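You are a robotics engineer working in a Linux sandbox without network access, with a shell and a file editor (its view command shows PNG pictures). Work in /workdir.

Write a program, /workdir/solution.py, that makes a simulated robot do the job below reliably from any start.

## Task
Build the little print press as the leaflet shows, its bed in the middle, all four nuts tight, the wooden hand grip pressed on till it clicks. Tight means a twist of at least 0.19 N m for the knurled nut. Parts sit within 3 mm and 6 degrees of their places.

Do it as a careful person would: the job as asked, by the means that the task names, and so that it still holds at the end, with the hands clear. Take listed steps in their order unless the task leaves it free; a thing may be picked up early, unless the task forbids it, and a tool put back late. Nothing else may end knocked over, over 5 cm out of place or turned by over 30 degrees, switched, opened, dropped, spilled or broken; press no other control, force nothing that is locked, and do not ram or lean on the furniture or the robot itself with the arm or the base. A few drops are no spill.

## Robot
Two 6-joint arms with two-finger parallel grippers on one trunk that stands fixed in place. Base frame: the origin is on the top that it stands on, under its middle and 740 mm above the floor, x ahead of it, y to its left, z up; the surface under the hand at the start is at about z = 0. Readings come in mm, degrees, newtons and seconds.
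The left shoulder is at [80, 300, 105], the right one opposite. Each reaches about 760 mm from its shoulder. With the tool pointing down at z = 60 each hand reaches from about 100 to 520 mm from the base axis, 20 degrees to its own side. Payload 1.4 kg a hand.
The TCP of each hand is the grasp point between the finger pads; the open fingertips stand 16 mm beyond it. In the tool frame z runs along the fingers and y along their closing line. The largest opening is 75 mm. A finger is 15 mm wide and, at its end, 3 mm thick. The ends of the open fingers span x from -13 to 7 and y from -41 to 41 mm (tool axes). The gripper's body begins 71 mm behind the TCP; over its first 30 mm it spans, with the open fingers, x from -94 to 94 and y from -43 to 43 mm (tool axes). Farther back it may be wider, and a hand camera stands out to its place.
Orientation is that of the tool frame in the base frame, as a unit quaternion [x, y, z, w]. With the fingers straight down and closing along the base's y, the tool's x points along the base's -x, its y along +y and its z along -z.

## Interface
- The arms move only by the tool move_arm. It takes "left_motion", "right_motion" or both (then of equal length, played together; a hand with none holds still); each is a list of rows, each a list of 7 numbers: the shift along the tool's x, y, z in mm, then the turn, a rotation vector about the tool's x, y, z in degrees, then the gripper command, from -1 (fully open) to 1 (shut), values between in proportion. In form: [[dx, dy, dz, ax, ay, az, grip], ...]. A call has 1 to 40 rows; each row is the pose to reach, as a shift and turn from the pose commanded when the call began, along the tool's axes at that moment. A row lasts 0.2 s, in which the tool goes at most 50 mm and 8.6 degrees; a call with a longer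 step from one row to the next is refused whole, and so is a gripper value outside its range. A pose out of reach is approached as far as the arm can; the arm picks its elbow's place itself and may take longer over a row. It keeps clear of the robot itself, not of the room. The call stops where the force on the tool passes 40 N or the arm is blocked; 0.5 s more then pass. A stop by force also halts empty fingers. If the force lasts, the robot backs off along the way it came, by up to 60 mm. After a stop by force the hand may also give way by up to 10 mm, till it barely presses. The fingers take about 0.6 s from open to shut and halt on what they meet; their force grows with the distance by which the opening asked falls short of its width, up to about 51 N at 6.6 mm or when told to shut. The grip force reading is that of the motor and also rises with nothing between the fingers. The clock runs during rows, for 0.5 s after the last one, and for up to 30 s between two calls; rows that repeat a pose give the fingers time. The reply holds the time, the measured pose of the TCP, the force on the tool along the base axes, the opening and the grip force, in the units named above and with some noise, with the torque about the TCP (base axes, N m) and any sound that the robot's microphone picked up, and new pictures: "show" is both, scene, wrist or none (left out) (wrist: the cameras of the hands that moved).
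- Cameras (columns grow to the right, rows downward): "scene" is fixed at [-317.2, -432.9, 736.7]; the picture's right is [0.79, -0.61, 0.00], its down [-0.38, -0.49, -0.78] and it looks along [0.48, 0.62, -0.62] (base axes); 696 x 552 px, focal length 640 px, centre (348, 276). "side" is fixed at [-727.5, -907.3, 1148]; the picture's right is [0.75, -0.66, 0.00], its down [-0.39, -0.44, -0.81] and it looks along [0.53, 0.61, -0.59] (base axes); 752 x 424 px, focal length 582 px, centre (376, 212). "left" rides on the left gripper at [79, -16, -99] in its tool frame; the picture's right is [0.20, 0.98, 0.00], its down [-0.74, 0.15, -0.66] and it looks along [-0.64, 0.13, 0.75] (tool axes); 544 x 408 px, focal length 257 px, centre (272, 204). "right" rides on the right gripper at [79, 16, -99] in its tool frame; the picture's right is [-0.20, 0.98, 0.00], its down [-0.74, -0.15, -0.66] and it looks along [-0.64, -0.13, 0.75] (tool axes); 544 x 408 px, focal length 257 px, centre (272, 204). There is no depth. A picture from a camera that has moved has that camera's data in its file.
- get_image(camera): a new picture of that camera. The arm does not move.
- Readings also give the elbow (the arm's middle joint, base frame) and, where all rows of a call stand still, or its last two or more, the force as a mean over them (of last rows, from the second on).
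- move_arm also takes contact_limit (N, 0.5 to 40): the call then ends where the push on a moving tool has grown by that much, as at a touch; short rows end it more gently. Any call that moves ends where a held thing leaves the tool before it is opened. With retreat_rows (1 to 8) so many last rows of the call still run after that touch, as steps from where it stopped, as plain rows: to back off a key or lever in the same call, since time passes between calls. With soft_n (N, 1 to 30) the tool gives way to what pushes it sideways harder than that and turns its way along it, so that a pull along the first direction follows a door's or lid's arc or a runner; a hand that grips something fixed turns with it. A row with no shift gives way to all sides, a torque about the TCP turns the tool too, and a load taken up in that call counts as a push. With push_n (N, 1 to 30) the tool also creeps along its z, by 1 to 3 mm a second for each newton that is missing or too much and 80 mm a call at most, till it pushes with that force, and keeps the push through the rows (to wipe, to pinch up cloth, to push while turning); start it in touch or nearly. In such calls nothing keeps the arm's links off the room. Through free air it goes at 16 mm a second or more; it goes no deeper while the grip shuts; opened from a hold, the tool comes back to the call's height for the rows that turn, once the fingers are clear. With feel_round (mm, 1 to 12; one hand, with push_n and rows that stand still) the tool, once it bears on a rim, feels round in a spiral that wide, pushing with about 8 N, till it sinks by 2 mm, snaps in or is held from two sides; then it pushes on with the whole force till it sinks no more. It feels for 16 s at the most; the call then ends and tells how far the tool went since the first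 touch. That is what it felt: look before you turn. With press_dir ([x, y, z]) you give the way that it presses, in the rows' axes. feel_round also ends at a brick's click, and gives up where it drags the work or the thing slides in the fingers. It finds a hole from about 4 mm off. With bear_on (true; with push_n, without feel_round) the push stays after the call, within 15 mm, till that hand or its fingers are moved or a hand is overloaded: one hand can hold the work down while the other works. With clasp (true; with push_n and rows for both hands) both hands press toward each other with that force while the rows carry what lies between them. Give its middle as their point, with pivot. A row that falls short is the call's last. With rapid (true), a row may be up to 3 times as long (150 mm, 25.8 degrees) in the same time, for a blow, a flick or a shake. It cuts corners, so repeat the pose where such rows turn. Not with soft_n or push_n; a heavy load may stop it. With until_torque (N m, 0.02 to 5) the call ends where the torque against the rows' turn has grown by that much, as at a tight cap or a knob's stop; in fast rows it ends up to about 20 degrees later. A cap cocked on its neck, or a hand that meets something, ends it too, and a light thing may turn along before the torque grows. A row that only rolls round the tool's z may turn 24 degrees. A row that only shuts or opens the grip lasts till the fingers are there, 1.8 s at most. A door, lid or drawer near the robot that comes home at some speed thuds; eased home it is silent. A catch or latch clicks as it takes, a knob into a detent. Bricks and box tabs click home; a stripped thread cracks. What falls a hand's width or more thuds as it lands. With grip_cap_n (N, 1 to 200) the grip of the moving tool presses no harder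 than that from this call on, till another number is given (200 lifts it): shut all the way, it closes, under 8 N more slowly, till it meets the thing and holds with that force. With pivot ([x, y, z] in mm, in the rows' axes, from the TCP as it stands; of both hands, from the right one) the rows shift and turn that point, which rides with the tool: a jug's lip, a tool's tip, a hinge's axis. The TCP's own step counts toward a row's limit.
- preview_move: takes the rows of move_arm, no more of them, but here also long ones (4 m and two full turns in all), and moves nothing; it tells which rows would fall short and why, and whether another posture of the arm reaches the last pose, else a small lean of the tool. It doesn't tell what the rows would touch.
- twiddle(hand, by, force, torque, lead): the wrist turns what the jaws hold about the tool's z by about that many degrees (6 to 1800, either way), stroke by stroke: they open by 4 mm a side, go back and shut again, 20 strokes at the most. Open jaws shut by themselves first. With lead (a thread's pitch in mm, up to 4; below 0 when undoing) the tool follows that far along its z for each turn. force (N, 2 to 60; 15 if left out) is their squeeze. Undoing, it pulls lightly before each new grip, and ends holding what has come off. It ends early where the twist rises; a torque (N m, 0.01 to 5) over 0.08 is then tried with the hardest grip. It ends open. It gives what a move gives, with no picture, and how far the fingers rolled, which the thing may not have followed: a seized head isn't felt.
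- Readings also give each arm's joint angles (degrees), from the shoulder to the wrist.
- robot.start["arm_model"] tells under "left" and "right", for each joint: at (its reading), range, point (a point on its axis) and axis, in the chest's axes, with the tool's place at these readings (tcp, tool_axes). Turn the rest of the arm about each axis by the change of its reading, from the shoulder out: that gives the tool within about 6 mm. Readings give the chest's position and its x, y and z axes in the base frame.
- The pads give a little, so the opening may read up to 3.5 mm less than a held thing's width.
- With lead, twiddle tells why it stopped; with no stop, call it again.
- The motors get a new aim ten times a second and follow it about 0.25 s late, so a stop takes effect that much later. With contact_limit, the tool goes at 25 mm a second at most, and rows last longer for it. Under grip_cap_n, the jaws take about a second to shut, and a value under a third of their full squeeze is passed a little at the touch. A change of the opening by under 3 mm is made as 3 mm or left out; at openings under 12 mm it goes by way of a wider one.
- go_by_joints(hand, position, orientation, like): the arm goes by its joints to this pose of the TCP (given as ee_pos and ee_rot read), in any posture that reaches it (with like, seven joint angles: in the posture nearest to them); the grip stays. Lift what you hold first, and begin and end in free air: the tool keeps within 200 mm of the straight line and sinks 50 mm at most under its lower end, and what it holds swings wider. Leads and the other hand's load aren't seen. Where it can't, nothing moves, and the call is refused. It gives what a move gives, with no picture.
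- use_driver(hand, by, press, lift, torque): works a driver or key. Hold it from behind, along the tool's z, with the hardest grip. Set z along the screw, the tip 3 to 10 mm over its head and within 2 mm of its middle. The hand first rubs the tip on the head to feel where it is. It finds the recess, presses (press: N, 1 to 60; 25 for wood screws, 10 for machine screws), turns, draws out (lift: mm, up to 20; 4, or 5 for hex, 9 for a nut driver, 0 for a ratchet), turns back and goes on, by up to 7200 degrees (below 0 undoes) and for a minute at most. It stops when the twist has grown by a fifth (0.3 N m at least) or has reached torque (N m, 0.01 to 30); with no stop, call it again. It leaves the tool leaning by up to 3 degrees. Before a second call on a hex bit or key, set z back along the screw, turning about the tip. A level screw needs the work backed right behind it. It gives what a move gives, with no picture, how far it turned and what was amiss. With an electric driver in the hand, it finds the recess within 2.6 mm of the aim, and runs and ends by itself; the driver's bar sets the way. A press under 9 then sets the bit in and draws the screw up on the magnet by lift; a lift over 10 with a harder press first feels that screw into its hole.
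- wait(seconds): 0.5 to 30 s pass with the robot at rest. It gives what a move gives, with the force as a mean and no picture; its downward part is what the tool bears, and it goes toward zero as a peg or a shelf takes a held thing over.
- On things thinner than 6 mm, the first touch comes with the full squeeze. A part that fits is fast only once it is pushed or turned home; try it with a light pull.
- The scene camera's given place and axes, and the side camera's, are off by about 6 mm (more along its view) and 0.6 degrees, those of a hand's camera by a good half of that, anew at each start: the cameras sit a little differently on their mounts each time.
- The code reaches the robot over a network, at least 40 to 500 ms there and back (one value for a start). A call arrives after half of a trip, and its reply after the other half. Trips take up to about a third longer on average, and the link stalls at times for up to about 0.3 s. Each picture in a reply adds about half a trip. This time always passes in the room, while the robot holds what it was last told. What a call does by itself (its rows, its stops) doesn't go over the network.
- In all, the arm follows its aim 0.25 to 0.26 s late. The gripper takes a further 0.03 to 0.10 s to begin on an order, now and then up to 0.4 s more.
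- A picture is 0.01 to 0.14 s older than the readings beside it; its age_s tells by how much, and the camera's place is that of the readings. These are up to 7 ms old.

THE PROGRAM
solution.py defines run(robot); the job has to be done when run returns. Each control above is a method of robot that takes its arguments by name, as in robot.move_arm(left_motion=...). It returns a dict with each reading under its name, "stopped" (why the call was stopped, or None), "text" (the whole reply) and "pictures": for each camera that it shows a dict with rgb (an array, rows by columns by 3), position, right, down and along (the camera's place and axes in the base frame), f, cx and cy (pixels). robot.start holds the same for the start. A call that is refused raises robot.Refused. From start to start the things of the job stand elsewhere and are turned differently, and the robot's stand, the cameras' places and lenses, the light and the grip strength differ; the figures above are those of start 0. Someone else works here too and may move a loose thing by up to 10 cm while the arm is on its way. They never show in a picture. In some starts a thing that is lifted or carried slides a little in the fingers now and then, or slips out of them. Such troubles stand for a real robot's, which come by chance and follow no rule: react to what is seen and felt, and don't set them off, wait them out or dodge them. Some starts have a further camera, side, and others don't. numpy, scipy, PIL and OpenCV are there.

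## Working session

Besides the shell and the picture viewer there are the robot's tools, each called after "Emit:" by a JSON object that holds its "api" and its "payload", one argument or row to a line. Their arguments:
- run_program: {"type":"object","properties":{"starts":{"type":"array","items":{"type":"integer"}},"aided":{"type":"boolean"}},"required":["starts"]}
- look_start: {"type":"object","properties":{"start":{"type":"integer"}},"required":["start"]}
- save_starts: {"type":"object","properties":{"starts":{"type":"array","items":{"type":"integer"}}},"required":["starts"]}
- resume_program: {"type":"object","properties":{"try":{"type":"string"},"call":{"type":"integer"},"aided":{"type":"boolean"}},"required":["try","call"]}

Start 0 reads:
clock: 0.0
left_ee_pos: [399.4, 296.9, 114.6]
left_ee_rot: [-0.002, 1.0, -0.004, 0.003]
left_force: [0.2, -0.6, -1.1]
left_moment: [0.04, -0.03, -0.02]
left_finger_gap: 74.9
left_grasp_force: 0.0
left_joint angles: [0.3, 24.6, 0.0, 76.9, 78.2, 89.6, 0.5]
left_elbow: [190.0, 299.0, 345.0]
right_ee_pos: [398.8, -297.2, 131.0]
right_ee_rot: [0.002, 1.0, 0.003, 0.003]
right_force: [-0.4, 0.2, -0.4]
right_moment: [0.0, -0.01, -0.02]
right_finger_gap: 74.9
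right_grasp_force: 0.0
right_joint angles: [0.3, 24.9, 0.0, 72.8, 82.1, 89.7, 0.5]
right_elbow: [191.0, -298.9, 345.1]
chest position: [0.1, 0.0, 105.0]
chest axes: [[1.0, 0.0, 0.0], [0.0, 1.0, 0.0], [0.0, 0.0, 1.0]]
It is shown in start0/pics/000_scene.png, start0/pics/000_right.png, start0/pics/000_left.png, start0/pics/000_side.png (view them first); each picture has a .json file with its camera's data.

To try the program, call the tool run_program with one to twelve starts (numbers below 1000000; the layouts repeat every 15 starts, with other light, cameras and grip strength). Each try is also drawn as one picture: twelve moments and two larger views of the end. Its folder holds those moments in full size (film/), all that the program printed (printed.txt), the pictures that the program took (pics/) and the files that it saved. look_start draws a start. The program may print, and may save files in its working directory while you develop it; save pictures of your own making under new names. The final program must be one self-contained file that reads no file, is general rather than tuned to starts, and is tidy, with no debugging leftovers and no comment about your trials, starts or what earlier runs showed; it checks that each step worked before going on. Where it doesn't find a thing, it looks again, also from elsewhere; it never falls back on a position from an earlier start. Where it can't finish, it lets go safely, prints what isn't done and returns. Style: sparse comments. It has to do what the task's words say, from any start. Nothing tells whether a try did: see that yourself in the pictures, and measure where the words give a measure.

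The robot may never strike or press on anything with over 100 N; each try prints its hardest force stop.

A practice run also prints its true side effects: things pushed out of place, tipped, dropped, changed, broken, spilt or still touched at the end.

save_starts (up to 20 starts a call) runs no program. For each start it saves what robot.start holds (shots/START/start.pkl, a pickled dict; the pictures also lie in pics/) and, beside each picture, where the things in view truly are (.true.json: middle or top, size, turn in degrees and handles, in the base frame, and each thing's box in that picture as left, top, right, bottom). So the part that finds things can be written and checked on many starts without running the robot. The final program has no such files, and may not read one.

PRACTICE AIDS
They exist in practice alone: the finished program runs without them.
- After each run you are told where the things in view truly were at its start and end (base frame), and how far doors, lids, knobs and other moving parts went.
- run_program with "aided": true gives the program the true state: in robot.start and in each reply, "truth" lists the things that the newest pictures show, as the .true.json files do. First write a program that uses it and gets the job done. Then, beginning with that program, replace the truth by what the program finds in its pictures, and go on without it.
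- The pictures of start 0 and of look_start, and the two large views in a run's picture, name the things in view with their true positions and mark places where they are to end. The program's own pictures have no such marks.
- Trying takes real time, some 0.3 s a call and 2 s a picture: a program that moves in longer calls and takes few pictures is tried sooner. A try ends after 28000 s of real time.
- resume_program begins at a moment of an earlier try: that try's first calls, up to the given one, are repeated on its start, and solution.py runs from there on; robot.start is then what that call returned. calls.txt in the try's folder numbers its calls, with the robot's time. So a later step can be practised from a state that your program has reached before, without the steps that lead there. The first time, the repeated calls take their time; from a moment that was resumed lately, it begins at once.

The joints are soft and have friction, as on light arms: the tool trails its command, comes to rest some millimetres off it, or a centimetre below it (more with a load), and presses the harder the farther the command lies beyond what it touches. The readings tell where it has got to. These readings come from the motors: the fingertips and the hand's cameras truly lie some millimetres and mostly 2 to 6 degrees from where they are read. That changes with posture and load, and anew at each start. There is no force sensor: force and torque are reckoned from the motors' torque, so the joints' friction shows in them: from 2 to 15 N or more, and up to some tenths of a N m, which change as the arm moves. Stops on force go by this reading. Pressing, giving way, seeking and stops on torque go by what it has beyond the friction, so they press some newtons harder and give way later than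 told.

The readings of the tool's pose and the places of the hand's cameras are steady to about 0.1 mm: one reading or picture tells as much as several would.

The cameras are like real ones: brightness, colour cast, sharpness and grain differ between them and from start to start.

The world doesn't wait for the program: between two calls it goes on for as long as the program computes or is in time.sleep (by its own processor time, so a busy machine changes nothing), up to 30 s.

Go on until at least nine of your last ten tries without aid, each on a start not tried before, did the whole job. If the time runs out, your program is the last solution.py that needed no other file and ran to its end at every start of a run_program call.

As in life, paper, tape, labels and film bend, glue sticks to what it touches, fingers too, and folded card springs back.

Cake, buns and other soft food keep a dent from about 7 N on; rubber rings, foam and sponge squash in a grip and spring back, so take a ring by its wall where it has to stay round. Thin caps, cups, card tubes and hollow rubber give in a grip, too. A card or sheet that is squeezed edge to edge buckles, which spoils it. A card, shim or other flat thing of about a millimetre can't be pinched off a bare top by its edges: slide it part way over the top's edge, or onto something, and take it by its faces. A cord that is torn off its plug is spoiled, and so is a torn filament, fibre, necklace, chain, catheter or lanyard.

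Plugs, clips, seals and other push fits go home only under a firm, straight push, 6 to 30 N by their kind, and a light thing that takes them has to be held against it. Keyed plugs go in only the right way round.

```bash
cd /workdir; ls -laR . | head -60; cat start0/pics/*.json; nproc; free -g; python3 -c "import sys; print(sys.version)"; pip list 2>/dev/null
```

```text
.:
total 16
drwxr-xr-x  4 agent agent 4096 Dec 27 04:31 .
drwxr-xr-x 22 root  root  4096 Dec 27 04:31 ..
drwxr-xr-x  2 agent agent 4096 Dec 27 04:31 pics
drwxr-xr-x  3 agent agent 4096 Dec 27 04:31 start0

./pics:
total 8
drwxr-xr-x 2 agent agent 4096 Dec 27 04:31 .
drwxr-xr-x 4 agent agent 4096 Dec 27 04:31 ..

./start0:
total 12
drwxr-xr-x 3 agent agent 4096 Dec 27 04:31 .
drwxr-xr-x 4 agent agent 4096 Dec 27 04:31 ..
drwxr-xr-x 2 agent agent 4096 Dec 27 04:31 pics

./start0/pics:
total 1608
drwxr-xr-x 2 agent agent   4096 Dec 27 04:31 .
drwxr-xr-x 3 agent agent   4096 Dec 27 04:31 ..
-rw-r--r-- 1 agent agent    194 Jan  1  1970 000_left.json
-rw-r--r-- 1 agent agent 244484 Jan  1  1970 000_left.png
-rw-r--r-- 1 agent agent    196 Jan  1  1970 000_right.json
-rw-r--r-- 1 agent agent 291478 Jan  1  1970 000_right.png
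-rw-r--r-- 1 agent agent    196 Jan  1  1970 000_scene.json
-rw-r--r-- 1 agent agent 600865 Jan  1  1970 000_scene.png
-rw-r--r-- 1 agent agent    196 Jan  1  1970 000_side.json
-rw-r--r-- 1 agent agent 478293 Jan  1  1970 000_side.png
{"position": [319.2, 280.0, 213.3], "right": [-0.2063, 0.9785, -0.005], "down": [0.7328, 0.158, 0.6618], "along": [0.6484, 0.1329, -0.7497], "f": 256.7, "cx": 272.0, "cy": 204.0, "age_s": 0.048}{"position": [318.6, -281.4, 229.9], "right": [0.206, 0.9785, 0.0087], "down": [0.7343, -0.1605, 0.6595], "along": [0.6468, -0.1294, -0.7516], "f": 256.7, "cx": 272.0, "cy": 204.0, "age_s": 0.025}{"position": [-317.2, -432.9, 736.7], "right": [0.7936, -0.6084, 0.0], "down": [-0.3792, -0.4946, -0.782], "along": [0.4758, 0.6206, -0.6232], "f": 640.5, "cx": 348.0, "cy": 276.0, "age_s": 0.028}{"position": [-727.5, -907.3, 1148.0], "right": [0.751, -0.6603, 0.0], "down": [-0.3881, -0.4415, -0.809], "along": [0.5341, 0.6076, -0.5878], "f": 582.5, "cx": 376.0, "cy": 212.0, "age_s": 0.044}2
               total        used        free      shared  buff/cache   available
Mem:               3           0           3           0           0           3
Swap:              0           0           0
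3.13.15 (main, Aug  5 2026, 12:25:43) [GCC 15.3.0]
```

View /workdir/start0/pics/000_scene.png

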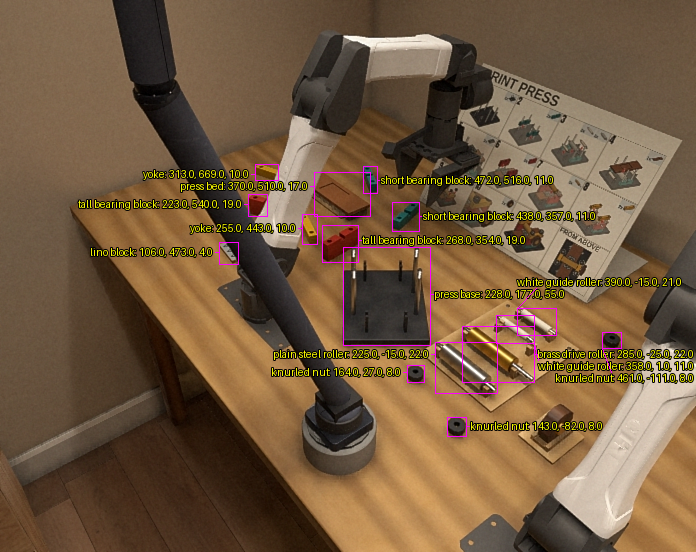

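View /workdir/start0/pics/000_right.png

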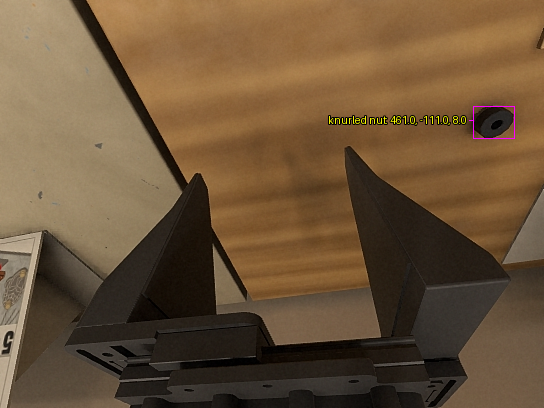

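View /workdir/start0/pics/000_left.png

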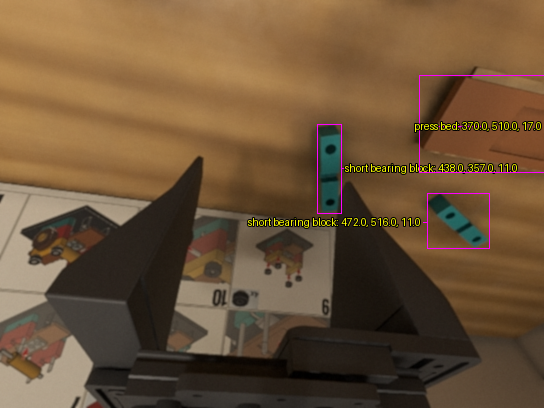

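View /workdir/start0/pics/000_side.png

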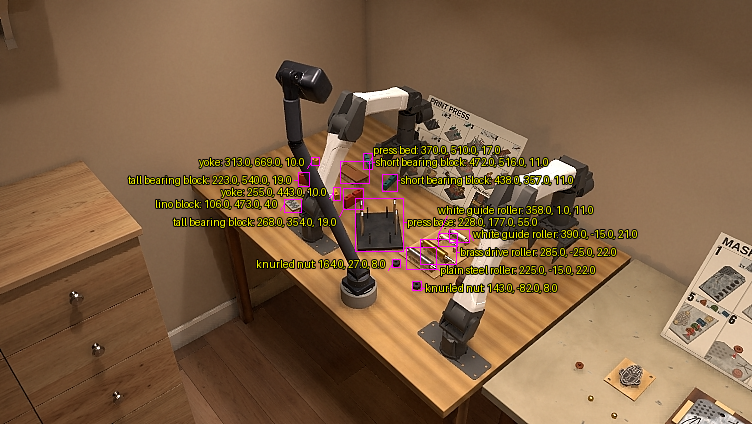

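Emit:
{"api": "save_starts", "payload": {
  "starts": [0,1,2,3,4,5,6,7,8,9,10,11,12,13,14]
}}

```text
shots/0: start.pkl, pics/000_scene.true.json, pics/000_right.true.json, pics/000_left.true.json, pics/000_side.true.json
shots/1: start.pkl, pics/000_scene.true.json, pics/000_right.true.json, pics/000_left.true.json, pics/000_side.true.json
shots/2: start.pkl, pics/000_scene.true.json, pics/000_right.true.json, pics/000_left.true.json, pics/000_side.true.json
shots/3: start.pkl, pics/000_scene.true.json, pics/000_right.true.json, pics/000_left.true.json, pics/000_side.true.json
shots/4: start.pkl, pics/000_scene.true.json, pics/000_right.true.json, pics/000_left.true.json, pics/000_side.true.json
shots/5: start.pkl, pics/000_scene.true.json, pics/000_right.true.json, pics/000_left.true.json, pics/000_side.true.json
shots/6: start.pkl, pics/000_scene.true.json, pics/000_right.true.json, pics/000_left.true.json, pics/000_side.true.json
shots/7: start.pkl, pics/000_scene.true.json, pics/000_right.true.json, pics/000_left.true.json, pics/000_side.true.json
shots/8: start.pkl, pics/000_scene.true.json, pics/000_right.true.json, pics/000_left.true.json, pics/000_side.true.json
shots/9: start.pkl, pics/000_scene.true.json, pics/000_right.true.json, pics/000_left.true.json, pics/000_side.true.json
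shots/10: start.pkl, pics/000_scene.true.json, pics/000_right.true.json, pics/000_left.true.json, pics/000_side.true.json
shots/11: start.pkl, pics/000_scene.true.json, pics/000_right.true.json, pics/000_left.true.json, pics/000_side.true.json
shots/12: start.pkl, pics/000_scene.true.json, pics/000_right.true.json, pics/000_left.true.json, pics/000_side.true.json
shots/13: start.pkl, pics/000_scene.true.json, pics/000_right.true.json, pics/000_left.true.json, pics/000_side.true.json
shots/14: start.pkl, pics/000_scene.true.json, pics/000_right.true.json, pics/000_left.true.json, pics/000_side.true.json
```

```bash
cd /workdir; ls shots/0/pics; cat shots/0/pics/000_scene.true.json; echo; python3 -c "
import pickle
d=pickle.load(open('shots/0/start.pkl','rb'))
for k,v in d.items():
    if k=='pictures':
        for c,p in v.items(): print(c,{a:(b.shape if hasattr(b,'shape') and a=='rgb' else b) for a,b in p.items()})
    else: print(k,':',v)
"; python3 -c "
import numpy,scipy,cv2,PIL; print(numpy.__version__,scipy.__version__,cv2.__version__,PIL.__version__)
import pkgutil; print([m.name for m in pkgutil.iter_modules() if not m.name.startswith('_')][:400])"; which gcc g++ cc
```

```text
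000_left.json
000_left.png
000_left.true.json
000_right.json
000_right.png
000_right.true.json
000_scene.json
000_scene.png
000_scene.true.json
000_side.json
000_side.png
000_side.true.json
{"time_s": 0.0, "things": [{"name": "press base", "centre": [228.0, 177.0, 55.0], "size": [140.0, 180.0, 109.0], "yaw": -38.0, "tilt": 0, "foot_top_z": [0.0, 109.0], "box": [343, 247, 430, 345]}, {"name": "short bearing block", "centre": [472.0, 516.0, 11.0], "size": [16.0, 80.0, 22.0], "yaw": -27.0, "tilt": 0, "foot_top_z": [0.0, 22.0], "box": [363, 166, 377, 193]}, {"name": "short bearing block", "centre": [438.0, 357.0, 11.0], "size": [16.0, 80.0, 22.0], "yaw": 109.0, "tilt": 0, "foot_top_z": [0.0, 22.0], "box": [392, 202, 419, 231]}, {"name": "tall bearing block", "centre": [223.0, 540.0, 19.0], "size": [16.0, 80.0, 39.0], "yaw": 27.0, "tilt": 0, "foot_top_z": [0.0, 39.0], "box": [248, 194, 267, 216]}, {"name": "tall bearing block", "centre": [268.0, 354.0, 19.0], "size": [16.0, 80.0, 39.0], "yaw": 97.0, "tilt": 0, "foot_top_z": [0.0, 39.0], "box": [322, 225, 358, 262]}, {"name": "yoke", "centre": [313.0, 669.0, 10.0], "size": [16.0, 80.0, 20.0], "yaw": -159.0, "tilt": 0, "foot_top_z": [0.0, 20.0], "box": [255, 164, 278, 180]}, {"name": "yoke", "centre": [255.0, 443.0, 10.0], "size": [16.0, 80.0, 20.0], "yaw": -19.0, "tilt": 0, "foot_top_z": [0.0, 20.0], "box": [302, 214, 317, 244]}, {"name": "plain steel roller", "centre": [225.0, -15.0, 22.0], "size": [26.0, 26.0, 122.0], "yaw": 90.0, "tilt": 90, "foot_top_z": [9.0, 35.0], "box": [435, 342, 497, 393]}, {"name": "brass drive roller", "centre": [285.0, -25.0, 22.0], "size": [26.0, 26.0, 141.0], "yaw": 90.0, "tilt": 90, "foot_top_z": [9.0, 35.0], "box": [462, 326, 534, 382]}, {"name": "white guide roller", "centre": [358.0, 1.0, 11.0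], "size": [12.0, 12.0, 76.0], "yaw": 54.0, "tilt": 90, "foot_top_z": [5.0, 17.0], "box": [496, 315, 534, 343]}, {"name": "white guide roller", "centre": [390.0, -15.0, 21.0], "size": [12.0, 12.0, 76.0], "yaw": 90.0, "tilt": 90, "foot_top_z": [15.0, 27.0], "box": [517, 308, 556, 335]}, {"name": "press bed", "centre": [370.0, 510.0, 17.0], "size": [56.0, 172.0, 8.0], "yaw": 0.0, "tilt": 0, "foot_top_z": [13.0, 21.0], "box": [314, 172, 370, 216]}, {"name": "lino block", "centre": [106.0, 473.0, 4.0], "size": [36.0, 60.0, 8.0], "yaw": -6.0, "tilt": 0, "foot_top_z": [0.0, 8.0], "box": [219, 242, 238, 264]}, {"name": "knurled nut", "centre": [143.0, -82.0, 8.0], "size": [26.0, 26.0, 16.0], "yaw": 162.0, "tilt": 0, "foot_top_z": [0.0, 16.0], "box": [447, 417, 466, 436]}, {"name": "knurled nut", "centre": [461.0, -111.0, 8.0], "size": [26.0, 26.0, 16.0], "yaw": -164.0, "tilt": 0, "foot_top_z": [0.0, 16.0], "box": [602, 332, 621, 348]}, {"name": "knurled nut", "centre": [164.0, 27.0, 8.0], "size": [26.0, 26.0, 16.0], "yaw": -164.0, "tilt": 0, "foot_top_z": [0.0, 16.0], "box": [407, 365, 424, 382]}]}
stopped : None
text : clock: 0.0
left_ee_pos: [399.4, 296.9, 114.6]
left_ee_rot: [-0.002, 1.0, -0.004, 0.003]
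left_force: [0.2, -0.6, -1.1]
left_moment: [0.04, -0.03, -0.02]
left_finger_gap: 74.9
left_grasp_force: 0.0
left_joint angles: [0.3, 24.6, 0.0, 76.9, 78.2, 89.6, 0.5]
left_elbow: [190.0, 299.0, 345.0]
right_ee_pos: [398.8, -297.2, 131.0]
right_ee_rot: [0.002, 1.0, 0.003, 0.003]
right_force: [-0.4, 0.2, -0.4]
right_moment: [0.0, -0.01, -0.02]
right_finger_gap: 74.9
right_grasp_force: 0.0
right_joint angles: [0.3, 24.9, 0.0, 72.8, 82.1, 89.7, 0.5]
right_elbow: [191.0, -298.9, 345.1]
chest position: [0.1, 0.0, 105.0]
chest axes: [[1.0, 0.0, 0.0], [0.0, 1.0, 0.0], [0.0, 0.0, 1.0]]
clock : 0.0
left_ee_pos : [399.4, 296.9, 114.6]
left_ee_rot : [-0.002, 1.0, -0.004, 0.003]
left_force : [0.2, -0.6, -1.1]
left_moment : [0.04, -0.03, -0.02]
left_finger_gap : 74.9
left_grasp_force : 0.0
left_joint angles : [0.3, 24.6, 0.0, 76.9, 78.2, 89.6, 0.5]
left_elbow : [190.0, 299.0, 345.0]
right_ee_pos : [398.8, -297.2, 131.0]
right_ee_rot : [0.002, 1.0, 0.003, 0.003]
right_force : [-0.4, 0.2, -0.4]
right_moment : [0.0, -0.01, -0.02]
right_finger_gap : 74.9
right_grasp_force : 0.0
right_joint angles : [0.3, 24.9, 0.0, 72.8, 82.1, 89.7, 0.5]
right_elbow : [191.0, -298.9, 345.1]
chest position : [0.1, 0.0, 105.0]
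chest axes : [[1.0, 0.0, 0.0], [0.0, 1.0, 0.0], [0.0, 0.0, 1.0]]
scene {'position': array([-317.2, -432.9,  736.7]), 'right': array([ 0.7936, -0.6084,  0.    ]), 'down': array([-0.3792, -0.4946, -0.782 ]), 'along': array([ 0.4758,  0.6206, -0.6232]), 'f': 640.5, 'cx': 348.0, 'cy': 276.0, 'age_s': 0.028, 'rgb': (552, 696, 3)}
right {'position': array([ 318.6, -281.4,  229.9]), 'right': array([0.206 , 0.9785, 0.0087]), 'down': array([ 0.7343, -0.1605,  0.6595]), 'along': array([ 0.6468, -0.1294, -0.7516]), 'f': 256.7, 'cx': 272.0, 'cy': 204.0, 'age_s': 0.025, 'rgb': (408, 544, 3)}
left {'position': array([319.2, 280. , 213.3]), 'right': array([-0.2063,  0.9785, -0.005 ]), 'down': array([0.7328, 0.158 , 0.6618]), 'along': array([ 0.6484,  0.1329, -0.7497]), 'f': 256.7, 'cx': 272.0, 'cy': 204.0, 'age_s': 0.048, 'rgb': (408, 544, 3)}
side {'position': array([-727.5, -907.3, 1148. ]), 'right': array([ 0.751 , -0.6603,  0.    ]), 'down': array([-0.3881, -0.4415, -0.809 ]), 'along': array([ 0.5341,  0.6076, -0.5878]), 'f': 582.5, 'cx': 376.0, 'cy': 212.0, 'age_s': 0.044, 'rgb': (424, 752, 3)}
arm_model : {'left': {'at': [0.28, 24.58, 0.0, 76.86, 78.17, 89.63, 0.48], 'range': [[-148.0, 173.0], [-88.0, 118.0], [0.0, 0.0], [2.0, 175.0], [-88.0, 88.0], [2.0, 178.0], [-118.0, 118.0]], 'point': [[60.0, 300.0, -40.9], [80.0, 299.9, 0.0], [80.0, 299.9, 0.0], [189.8, 299.3, 240.1], [441.8, 298.1, 250.3], [481.8, 297.9, 176.6], [442.6, 297.9, 141.0]], 'axis': [[0.0, 0.0, -1.0], [0.0049, 1.0, 0.0], [0.0, 0.0, 0.0], [0.0049, 1.0, 0.0], [0.0049, 1.0, 0.0], [1.0, -0.0049, 0.0067], [-0.0067, 0.0065, 1.0]], 'slides': [False, False, False, False, False, False, False], 'tcp': [399.5, 296.9, 9.7], 'tool_axes': [[-1.0, -0.0034, -0.0067], [-0.0033, 1.0, -0.0065], [0.0067, -0.0065, -1.0]]}, 'right':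 {'at': [0.26, 24.88, 0.0, 72.78, 82.09, 89.74, 0.47], 'range': [[-148.0, 173.0], [-88.0, 118.0], [0.0, 0.0], [2.0, 175.0], [-88.0, 88.0], [2.0, 178.0], [-118.0, 118.0]], 'point': [[60.0, -300.0, -40.9], [80.0, -299.9, 0.0], [80.0, -299.9, 0.0], [191.0, -299.4, 239.5], [441.9, -298.2, 266.4], [481.7, -298.1, 192.6], [442.4, -298.1, 157.1]], 'axis': [[0.0, 0.0, 1.0], [-0.0046, 1.0, 0.0], [0.0, 0.0, 0.0], [-0.0046, 1.0, 0.0], [-0.0046, 1.0, 0.0], [-1.0, -0.0046, -0.0045], [0.0045, 0.0046, -1.0]], 'slides': [False, False, False, False, False, False, False], 'tcp': [398.9, -297.3, 25.9], 'tool_axes': [[-1.0, 0.0036, -0.0045], [0.0036, 1.0, 0.0046], [0.0045, 0.0046, -1.0]]}}
2.3.5 1.16.1 4.12.0 12.3.0
['cv2', 'robot_link', 'abc', 'antigravity', 'argparse', 'ast', 'asyncio', 'base64', 'bdb', 'bisect', 'bz2', 'cProfile', 'calendar', 'cmd', 'code', 'codecs', 'codeop', 'collections', 'colorsys', 'compileall', 'concurrent', 'configparser', 'contextlib', 'contextvars', 'copy', 'copyreg', 'csv', 'ctypes', 'curses', 'dataclasses', 'datetime', 'dbm', 'decimal', 'difflib', 'dis', 'doctest', 'email', 'encodings', 'ensurepip', 'enum', 'filecmp', 'fileinput', 'fnmatch', 'fractions', 'ftplib', 'functools', 'genericpath', 'getopt', 'getpass', 'gettext', 'glob', 'graphlib', 'gzip', 'hashlib', 'heapq', 'hmac', 'html', 'http', 'idlelib', 'imaplib', 'importlib', 'inspect', 'io', 'ipaddress', 'json', 'keyword', 'linecache', 'locale', 'logging', 'lzma', 'mailbox', 'mimetypes', 'modulefinder', 'multiprocessing', 'netrc', 'ntpath', 'nturl2path', 'numbers', 'opcode', 'operator', 'optparse', 'os', 'pathlib', 'pdb', 'pickle', 'pickletools', 'pkgutil', 'platform', 'plistlib', 'poplib', 'posixpath', 'pprint', 'profile', 'pstats', 'pty', 'py_compile', 'pyclbr', 'pydoc', 'pydoc_data', 'queue', 'quopri', 'random',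 're', 'reprlib', 'rlcompleter', 'runpy', 'sched', 'secrets', 'selectors', 'shelve', 'shlex', 'shutil', 'signal', 'site', 'smtplib', 'socket', 'socketserver', 'sqlite3', 'sre_compile', 'sre_constants', 'sre_parse', 'ssl', 'stat', 'statistics', 'string', 'stringprep', 'struct', 'subprocess', 'symtable', 'sysconfig', 'tabnanny', 'tarfile', 'tempfile', 'test', 'textwrap', 'this', 'threading', 'timeit', 'tkinter', 'token', 'tokenize', 'tomllib', 'trace', 'traceback', 'tracemalloc', 'tty', 'turtle', 'turtledemo', 'types', 'typing', 'unittest', 'urllib', 'uuid', 'venv', 'warnings', 'wave', 'weakref', 'webbrowser', 'wsgiref', 'xml', 'xmlrpc', 'zipapp', 'zipfile', 'zipimport', 'zoneinfo', 'array', 'binascii', 'cmath', 'fcntl', 'grp', 'math', 'mmap', 'pyexpat', 'readline', 'resource', 'select', 'syslog', 'termios', 'unicodedata', 'xxlimited', 'xxlimited_35', 'xxsubtype', 'zlib', 'OpenGL', 'PIL', 'absl', 'etils', 'fsspec', 'glfw', 'importlib_resources', 'mujoco', 'numpy', 'scipy', 'typing_extensions', 'zipp']which: no gcc in (/usr/local/sbin:/usr/local/bin:/usr/sbin:/usr/bin:/sbin:/bin)
which: no g++ in (/usr/local/sbin:/usr/local/bin:/usr/sbin:/usr/bin:/sbin:/bin)
which: no cc in (/usr/local/sbin:/usr/local/bin:/usr/sbin:/usr/bin:/sbin:/bin)
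```

```bash
cd /workdir; mkdir -p dev v; cat > dev/sheet.py <<'E'
import cv2,numpy as np,sys
def sheet(imgs,cols,out,scale=1.0):
    h=max(i.shape[0] for i in imgs); w=max(i.shape[1] for i in imgs)
    rows=(len(imgs)+cols-1)//cols
    S=np.zeros((rows*h,cols*w,3),np.uint8)
    for k,i in enumerate(imgs):
        r,c=divmod(k,cols); S[r*h:r*h+i.shape[0],c*w:c*w+i.shape[1]]=i
    if scale!=1: S=cv2.resize(S,None,fx=scale,fy=scale,interpolation=cv2.INTER_AREA if scale<1 else cv2.INTER_CUBIC)
    cv2.imwrite(out,S)
E
python3 -c "
import sys; sys.path.insert(0,'dev')
from sheet import *
import pickle,json
ims=[]
for s in range(15):
    d=pickle.load(open(f'shots/{s}/start.pkl','rb'))
    print(s,list(d['pictures']),d['pictures']['scene']['position'],d['pictures']['scene']['along'],d['pictures']['scene']['f'],d['pictures']['scene']['rgb'].shape,d['pictures']['left']['rgb'].shape,d['pictures']['left']['f'],d['left_ee_pos'],d['right_ee_pos'],d['chest position'])
    im=d['pictures']['scene']['rgb'][:,:,::-1].copy(); cv2.putText(im,str(s),(10,30),0,1,(0,255,0),2); ims.append(im)
sheet(ims[:6],3,'v/a.png'); sheet(ims[6:12],3,'v/b.png'); sheet(ims[12:],3,'v/c.png')
"
```

```text
0 ['scene', 'right', 'left', 'side'] [-317.2 -432.9  736.7] [ 0.4758  0.6206 -0.6232] 640.5 (552, 696, 3) (408, 544, 3) 256.7 [399.4, 296.9, 114.6] [398.8, -297.2, 131.0] [0.1, 0.0, 105.0]
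1 ['scene', 'right', 'left', 'side'] [-421.4 -736.6 1180.7] [ 0.453   0.449  -0.7702] 758.3 (552, 696, 3) (408, 544, 3) 256.7 [397.9, 297.6, 136.0] [397.9, -297.6, 130.9] [-0.0, 0.0, 105.0]
2 ['scene', 'right', 'left', 'side'] [-219.3  462.4  895.6] [ 0.4379 -0.4156 -0.7972] 687.7 (552, 696, 3) (408, 544, 3) 256.7 [398.0, 297.3, 132.0] [399.2, -297.5, 131.1] [0.1, -0.1, 105.0]
3 ['scene', 'right', 'left', 'side'] [-201.8  468.6  996.5] [ 0.3835 -0.3662 -0.8478] 683.1 (552, 696, 3) (408, 544, 3) 256.7 [398.3, 297.3, 136.0] [399.2, -297.3, 131.1] [-0.2, 0.1, 105.1]
4 ['scene', 'right', 'left', 'side'] [-200.4 -567.4  740.4] [ 0.4521  0.6591 -0.601 ] 639.8 (552, 696, 3) (408, 544, 3) 256.7 [396.9, 297.5, 132.0] [399.0, -297.8, 130.9] [-0.1, 0.2, 104.9]
5 ['scene', 'right', 'left', 'side'] [-331.   573.4  789. ] [ 0.5544 -0.4353 -0.7094] 643.6 (552, 696, 3) (408, 544, 3) 256.7 [398.3, 297.1, 131.9] [398.2, -297.6, 131.1] [-0.1, 0.1, 105.0]
6 ['scene', 'right', 'left', 'side'] [-469.9 -915.4  821. ] [ 0.5441  0.6496 -0.531 ] 758.3 (552, 696, 3) (408, 544, 3) 256.7 [398.3, 297.2, 132.4] [399.5, -297.2, 131.0] [0.0, 0.1, 104.9]
7 ['scene', 'right', 'left', 'side'] [-177.2 -469.6  951.3] [ 0.3814  0.3431 -0.8584] 641.5 (552, 696, 3) (408, 544, 3) 256.7 [398.7, 297.1, 131.9] [398.6, -297.5, 131.3] [-0.0, -0.0, 105.0]
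8 ['scene', 'right', 'left', 'side'] [579.6 468.9 926.8] [-0.3819 -0.3355 -0.8612] 561.7 (552, 696, 3) (408, 544, 3) 256.7 [399.0, 297.3, 132.0] [399.3, -297.5, 131.1] [-0.2, -0.1, 105.1]
9 ['scene', 'right', 'left', 'side'] [-193.6  470.1  954. ] [ 0.4052 -0.3475 -0.8456] 613.2 (552, 696, 3) (408, 544, 3) 256.7 [398.2, 297.2, 135.1] [399.3, -297.4, 130.9] [0.1, -0.1, 105.0]
10 ['scene', 'right', 'left', 'side'] [-230.6 -948.  1176.9] [ 0.3157  0.5044 -0.8037] 758.3 (552, 696, 3) (408, 544, 3) 256.7 [399.9, 296.8, 109.3] [398.0, -298.0, 131.0] [0.2, 0.1, 104.9]
11 ['scene', 'right', 'left', 'side'] [-204.4 -231.1  957.1] [ 0.4362  0.3063 -0.8461] 758.3 (552, 696, 3) (408, 544, 3) 256.7 [398.8, 297.8, 131.8] [398.5, -297.5, 130.9] [-0.0, 0.1, 105.1]
12 ['scene', 'right', 'left', 'side'] [-129.  -697.5  648.7] [ 0.41    0.6729 -0.6157] 655.4 (552, 696, 3) (408, 544, 3) 256.7 [398.9, 297.3, 131.7] [398.6, -297.4, 131.1] [-0.1, 0.1, 104.9]
13 ['scene', 'right', 'left', 'side'] [558.  715.3 971.8] [-0.2586 -0.4381 -0.8609] 579.7 (552, 696, 3) (408, 544, 3) 256.7 [398.3, 297.4, 131.3] [399.8, -297.4, 130.9] [0.1, 0.0, 105.0]
14 ['scene', 'right', 'left', 'side'] [ -678.1 -1278.8  1272.1] [ 0.4613  0.5917 -0.6612] 758.3 (552, 696, 3) (408, 544, 3) 256.7 [398.3, 297.6, 135.0] [396.9, -297.6, 131.5] [-0.1, 0.1, 105.1]
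```

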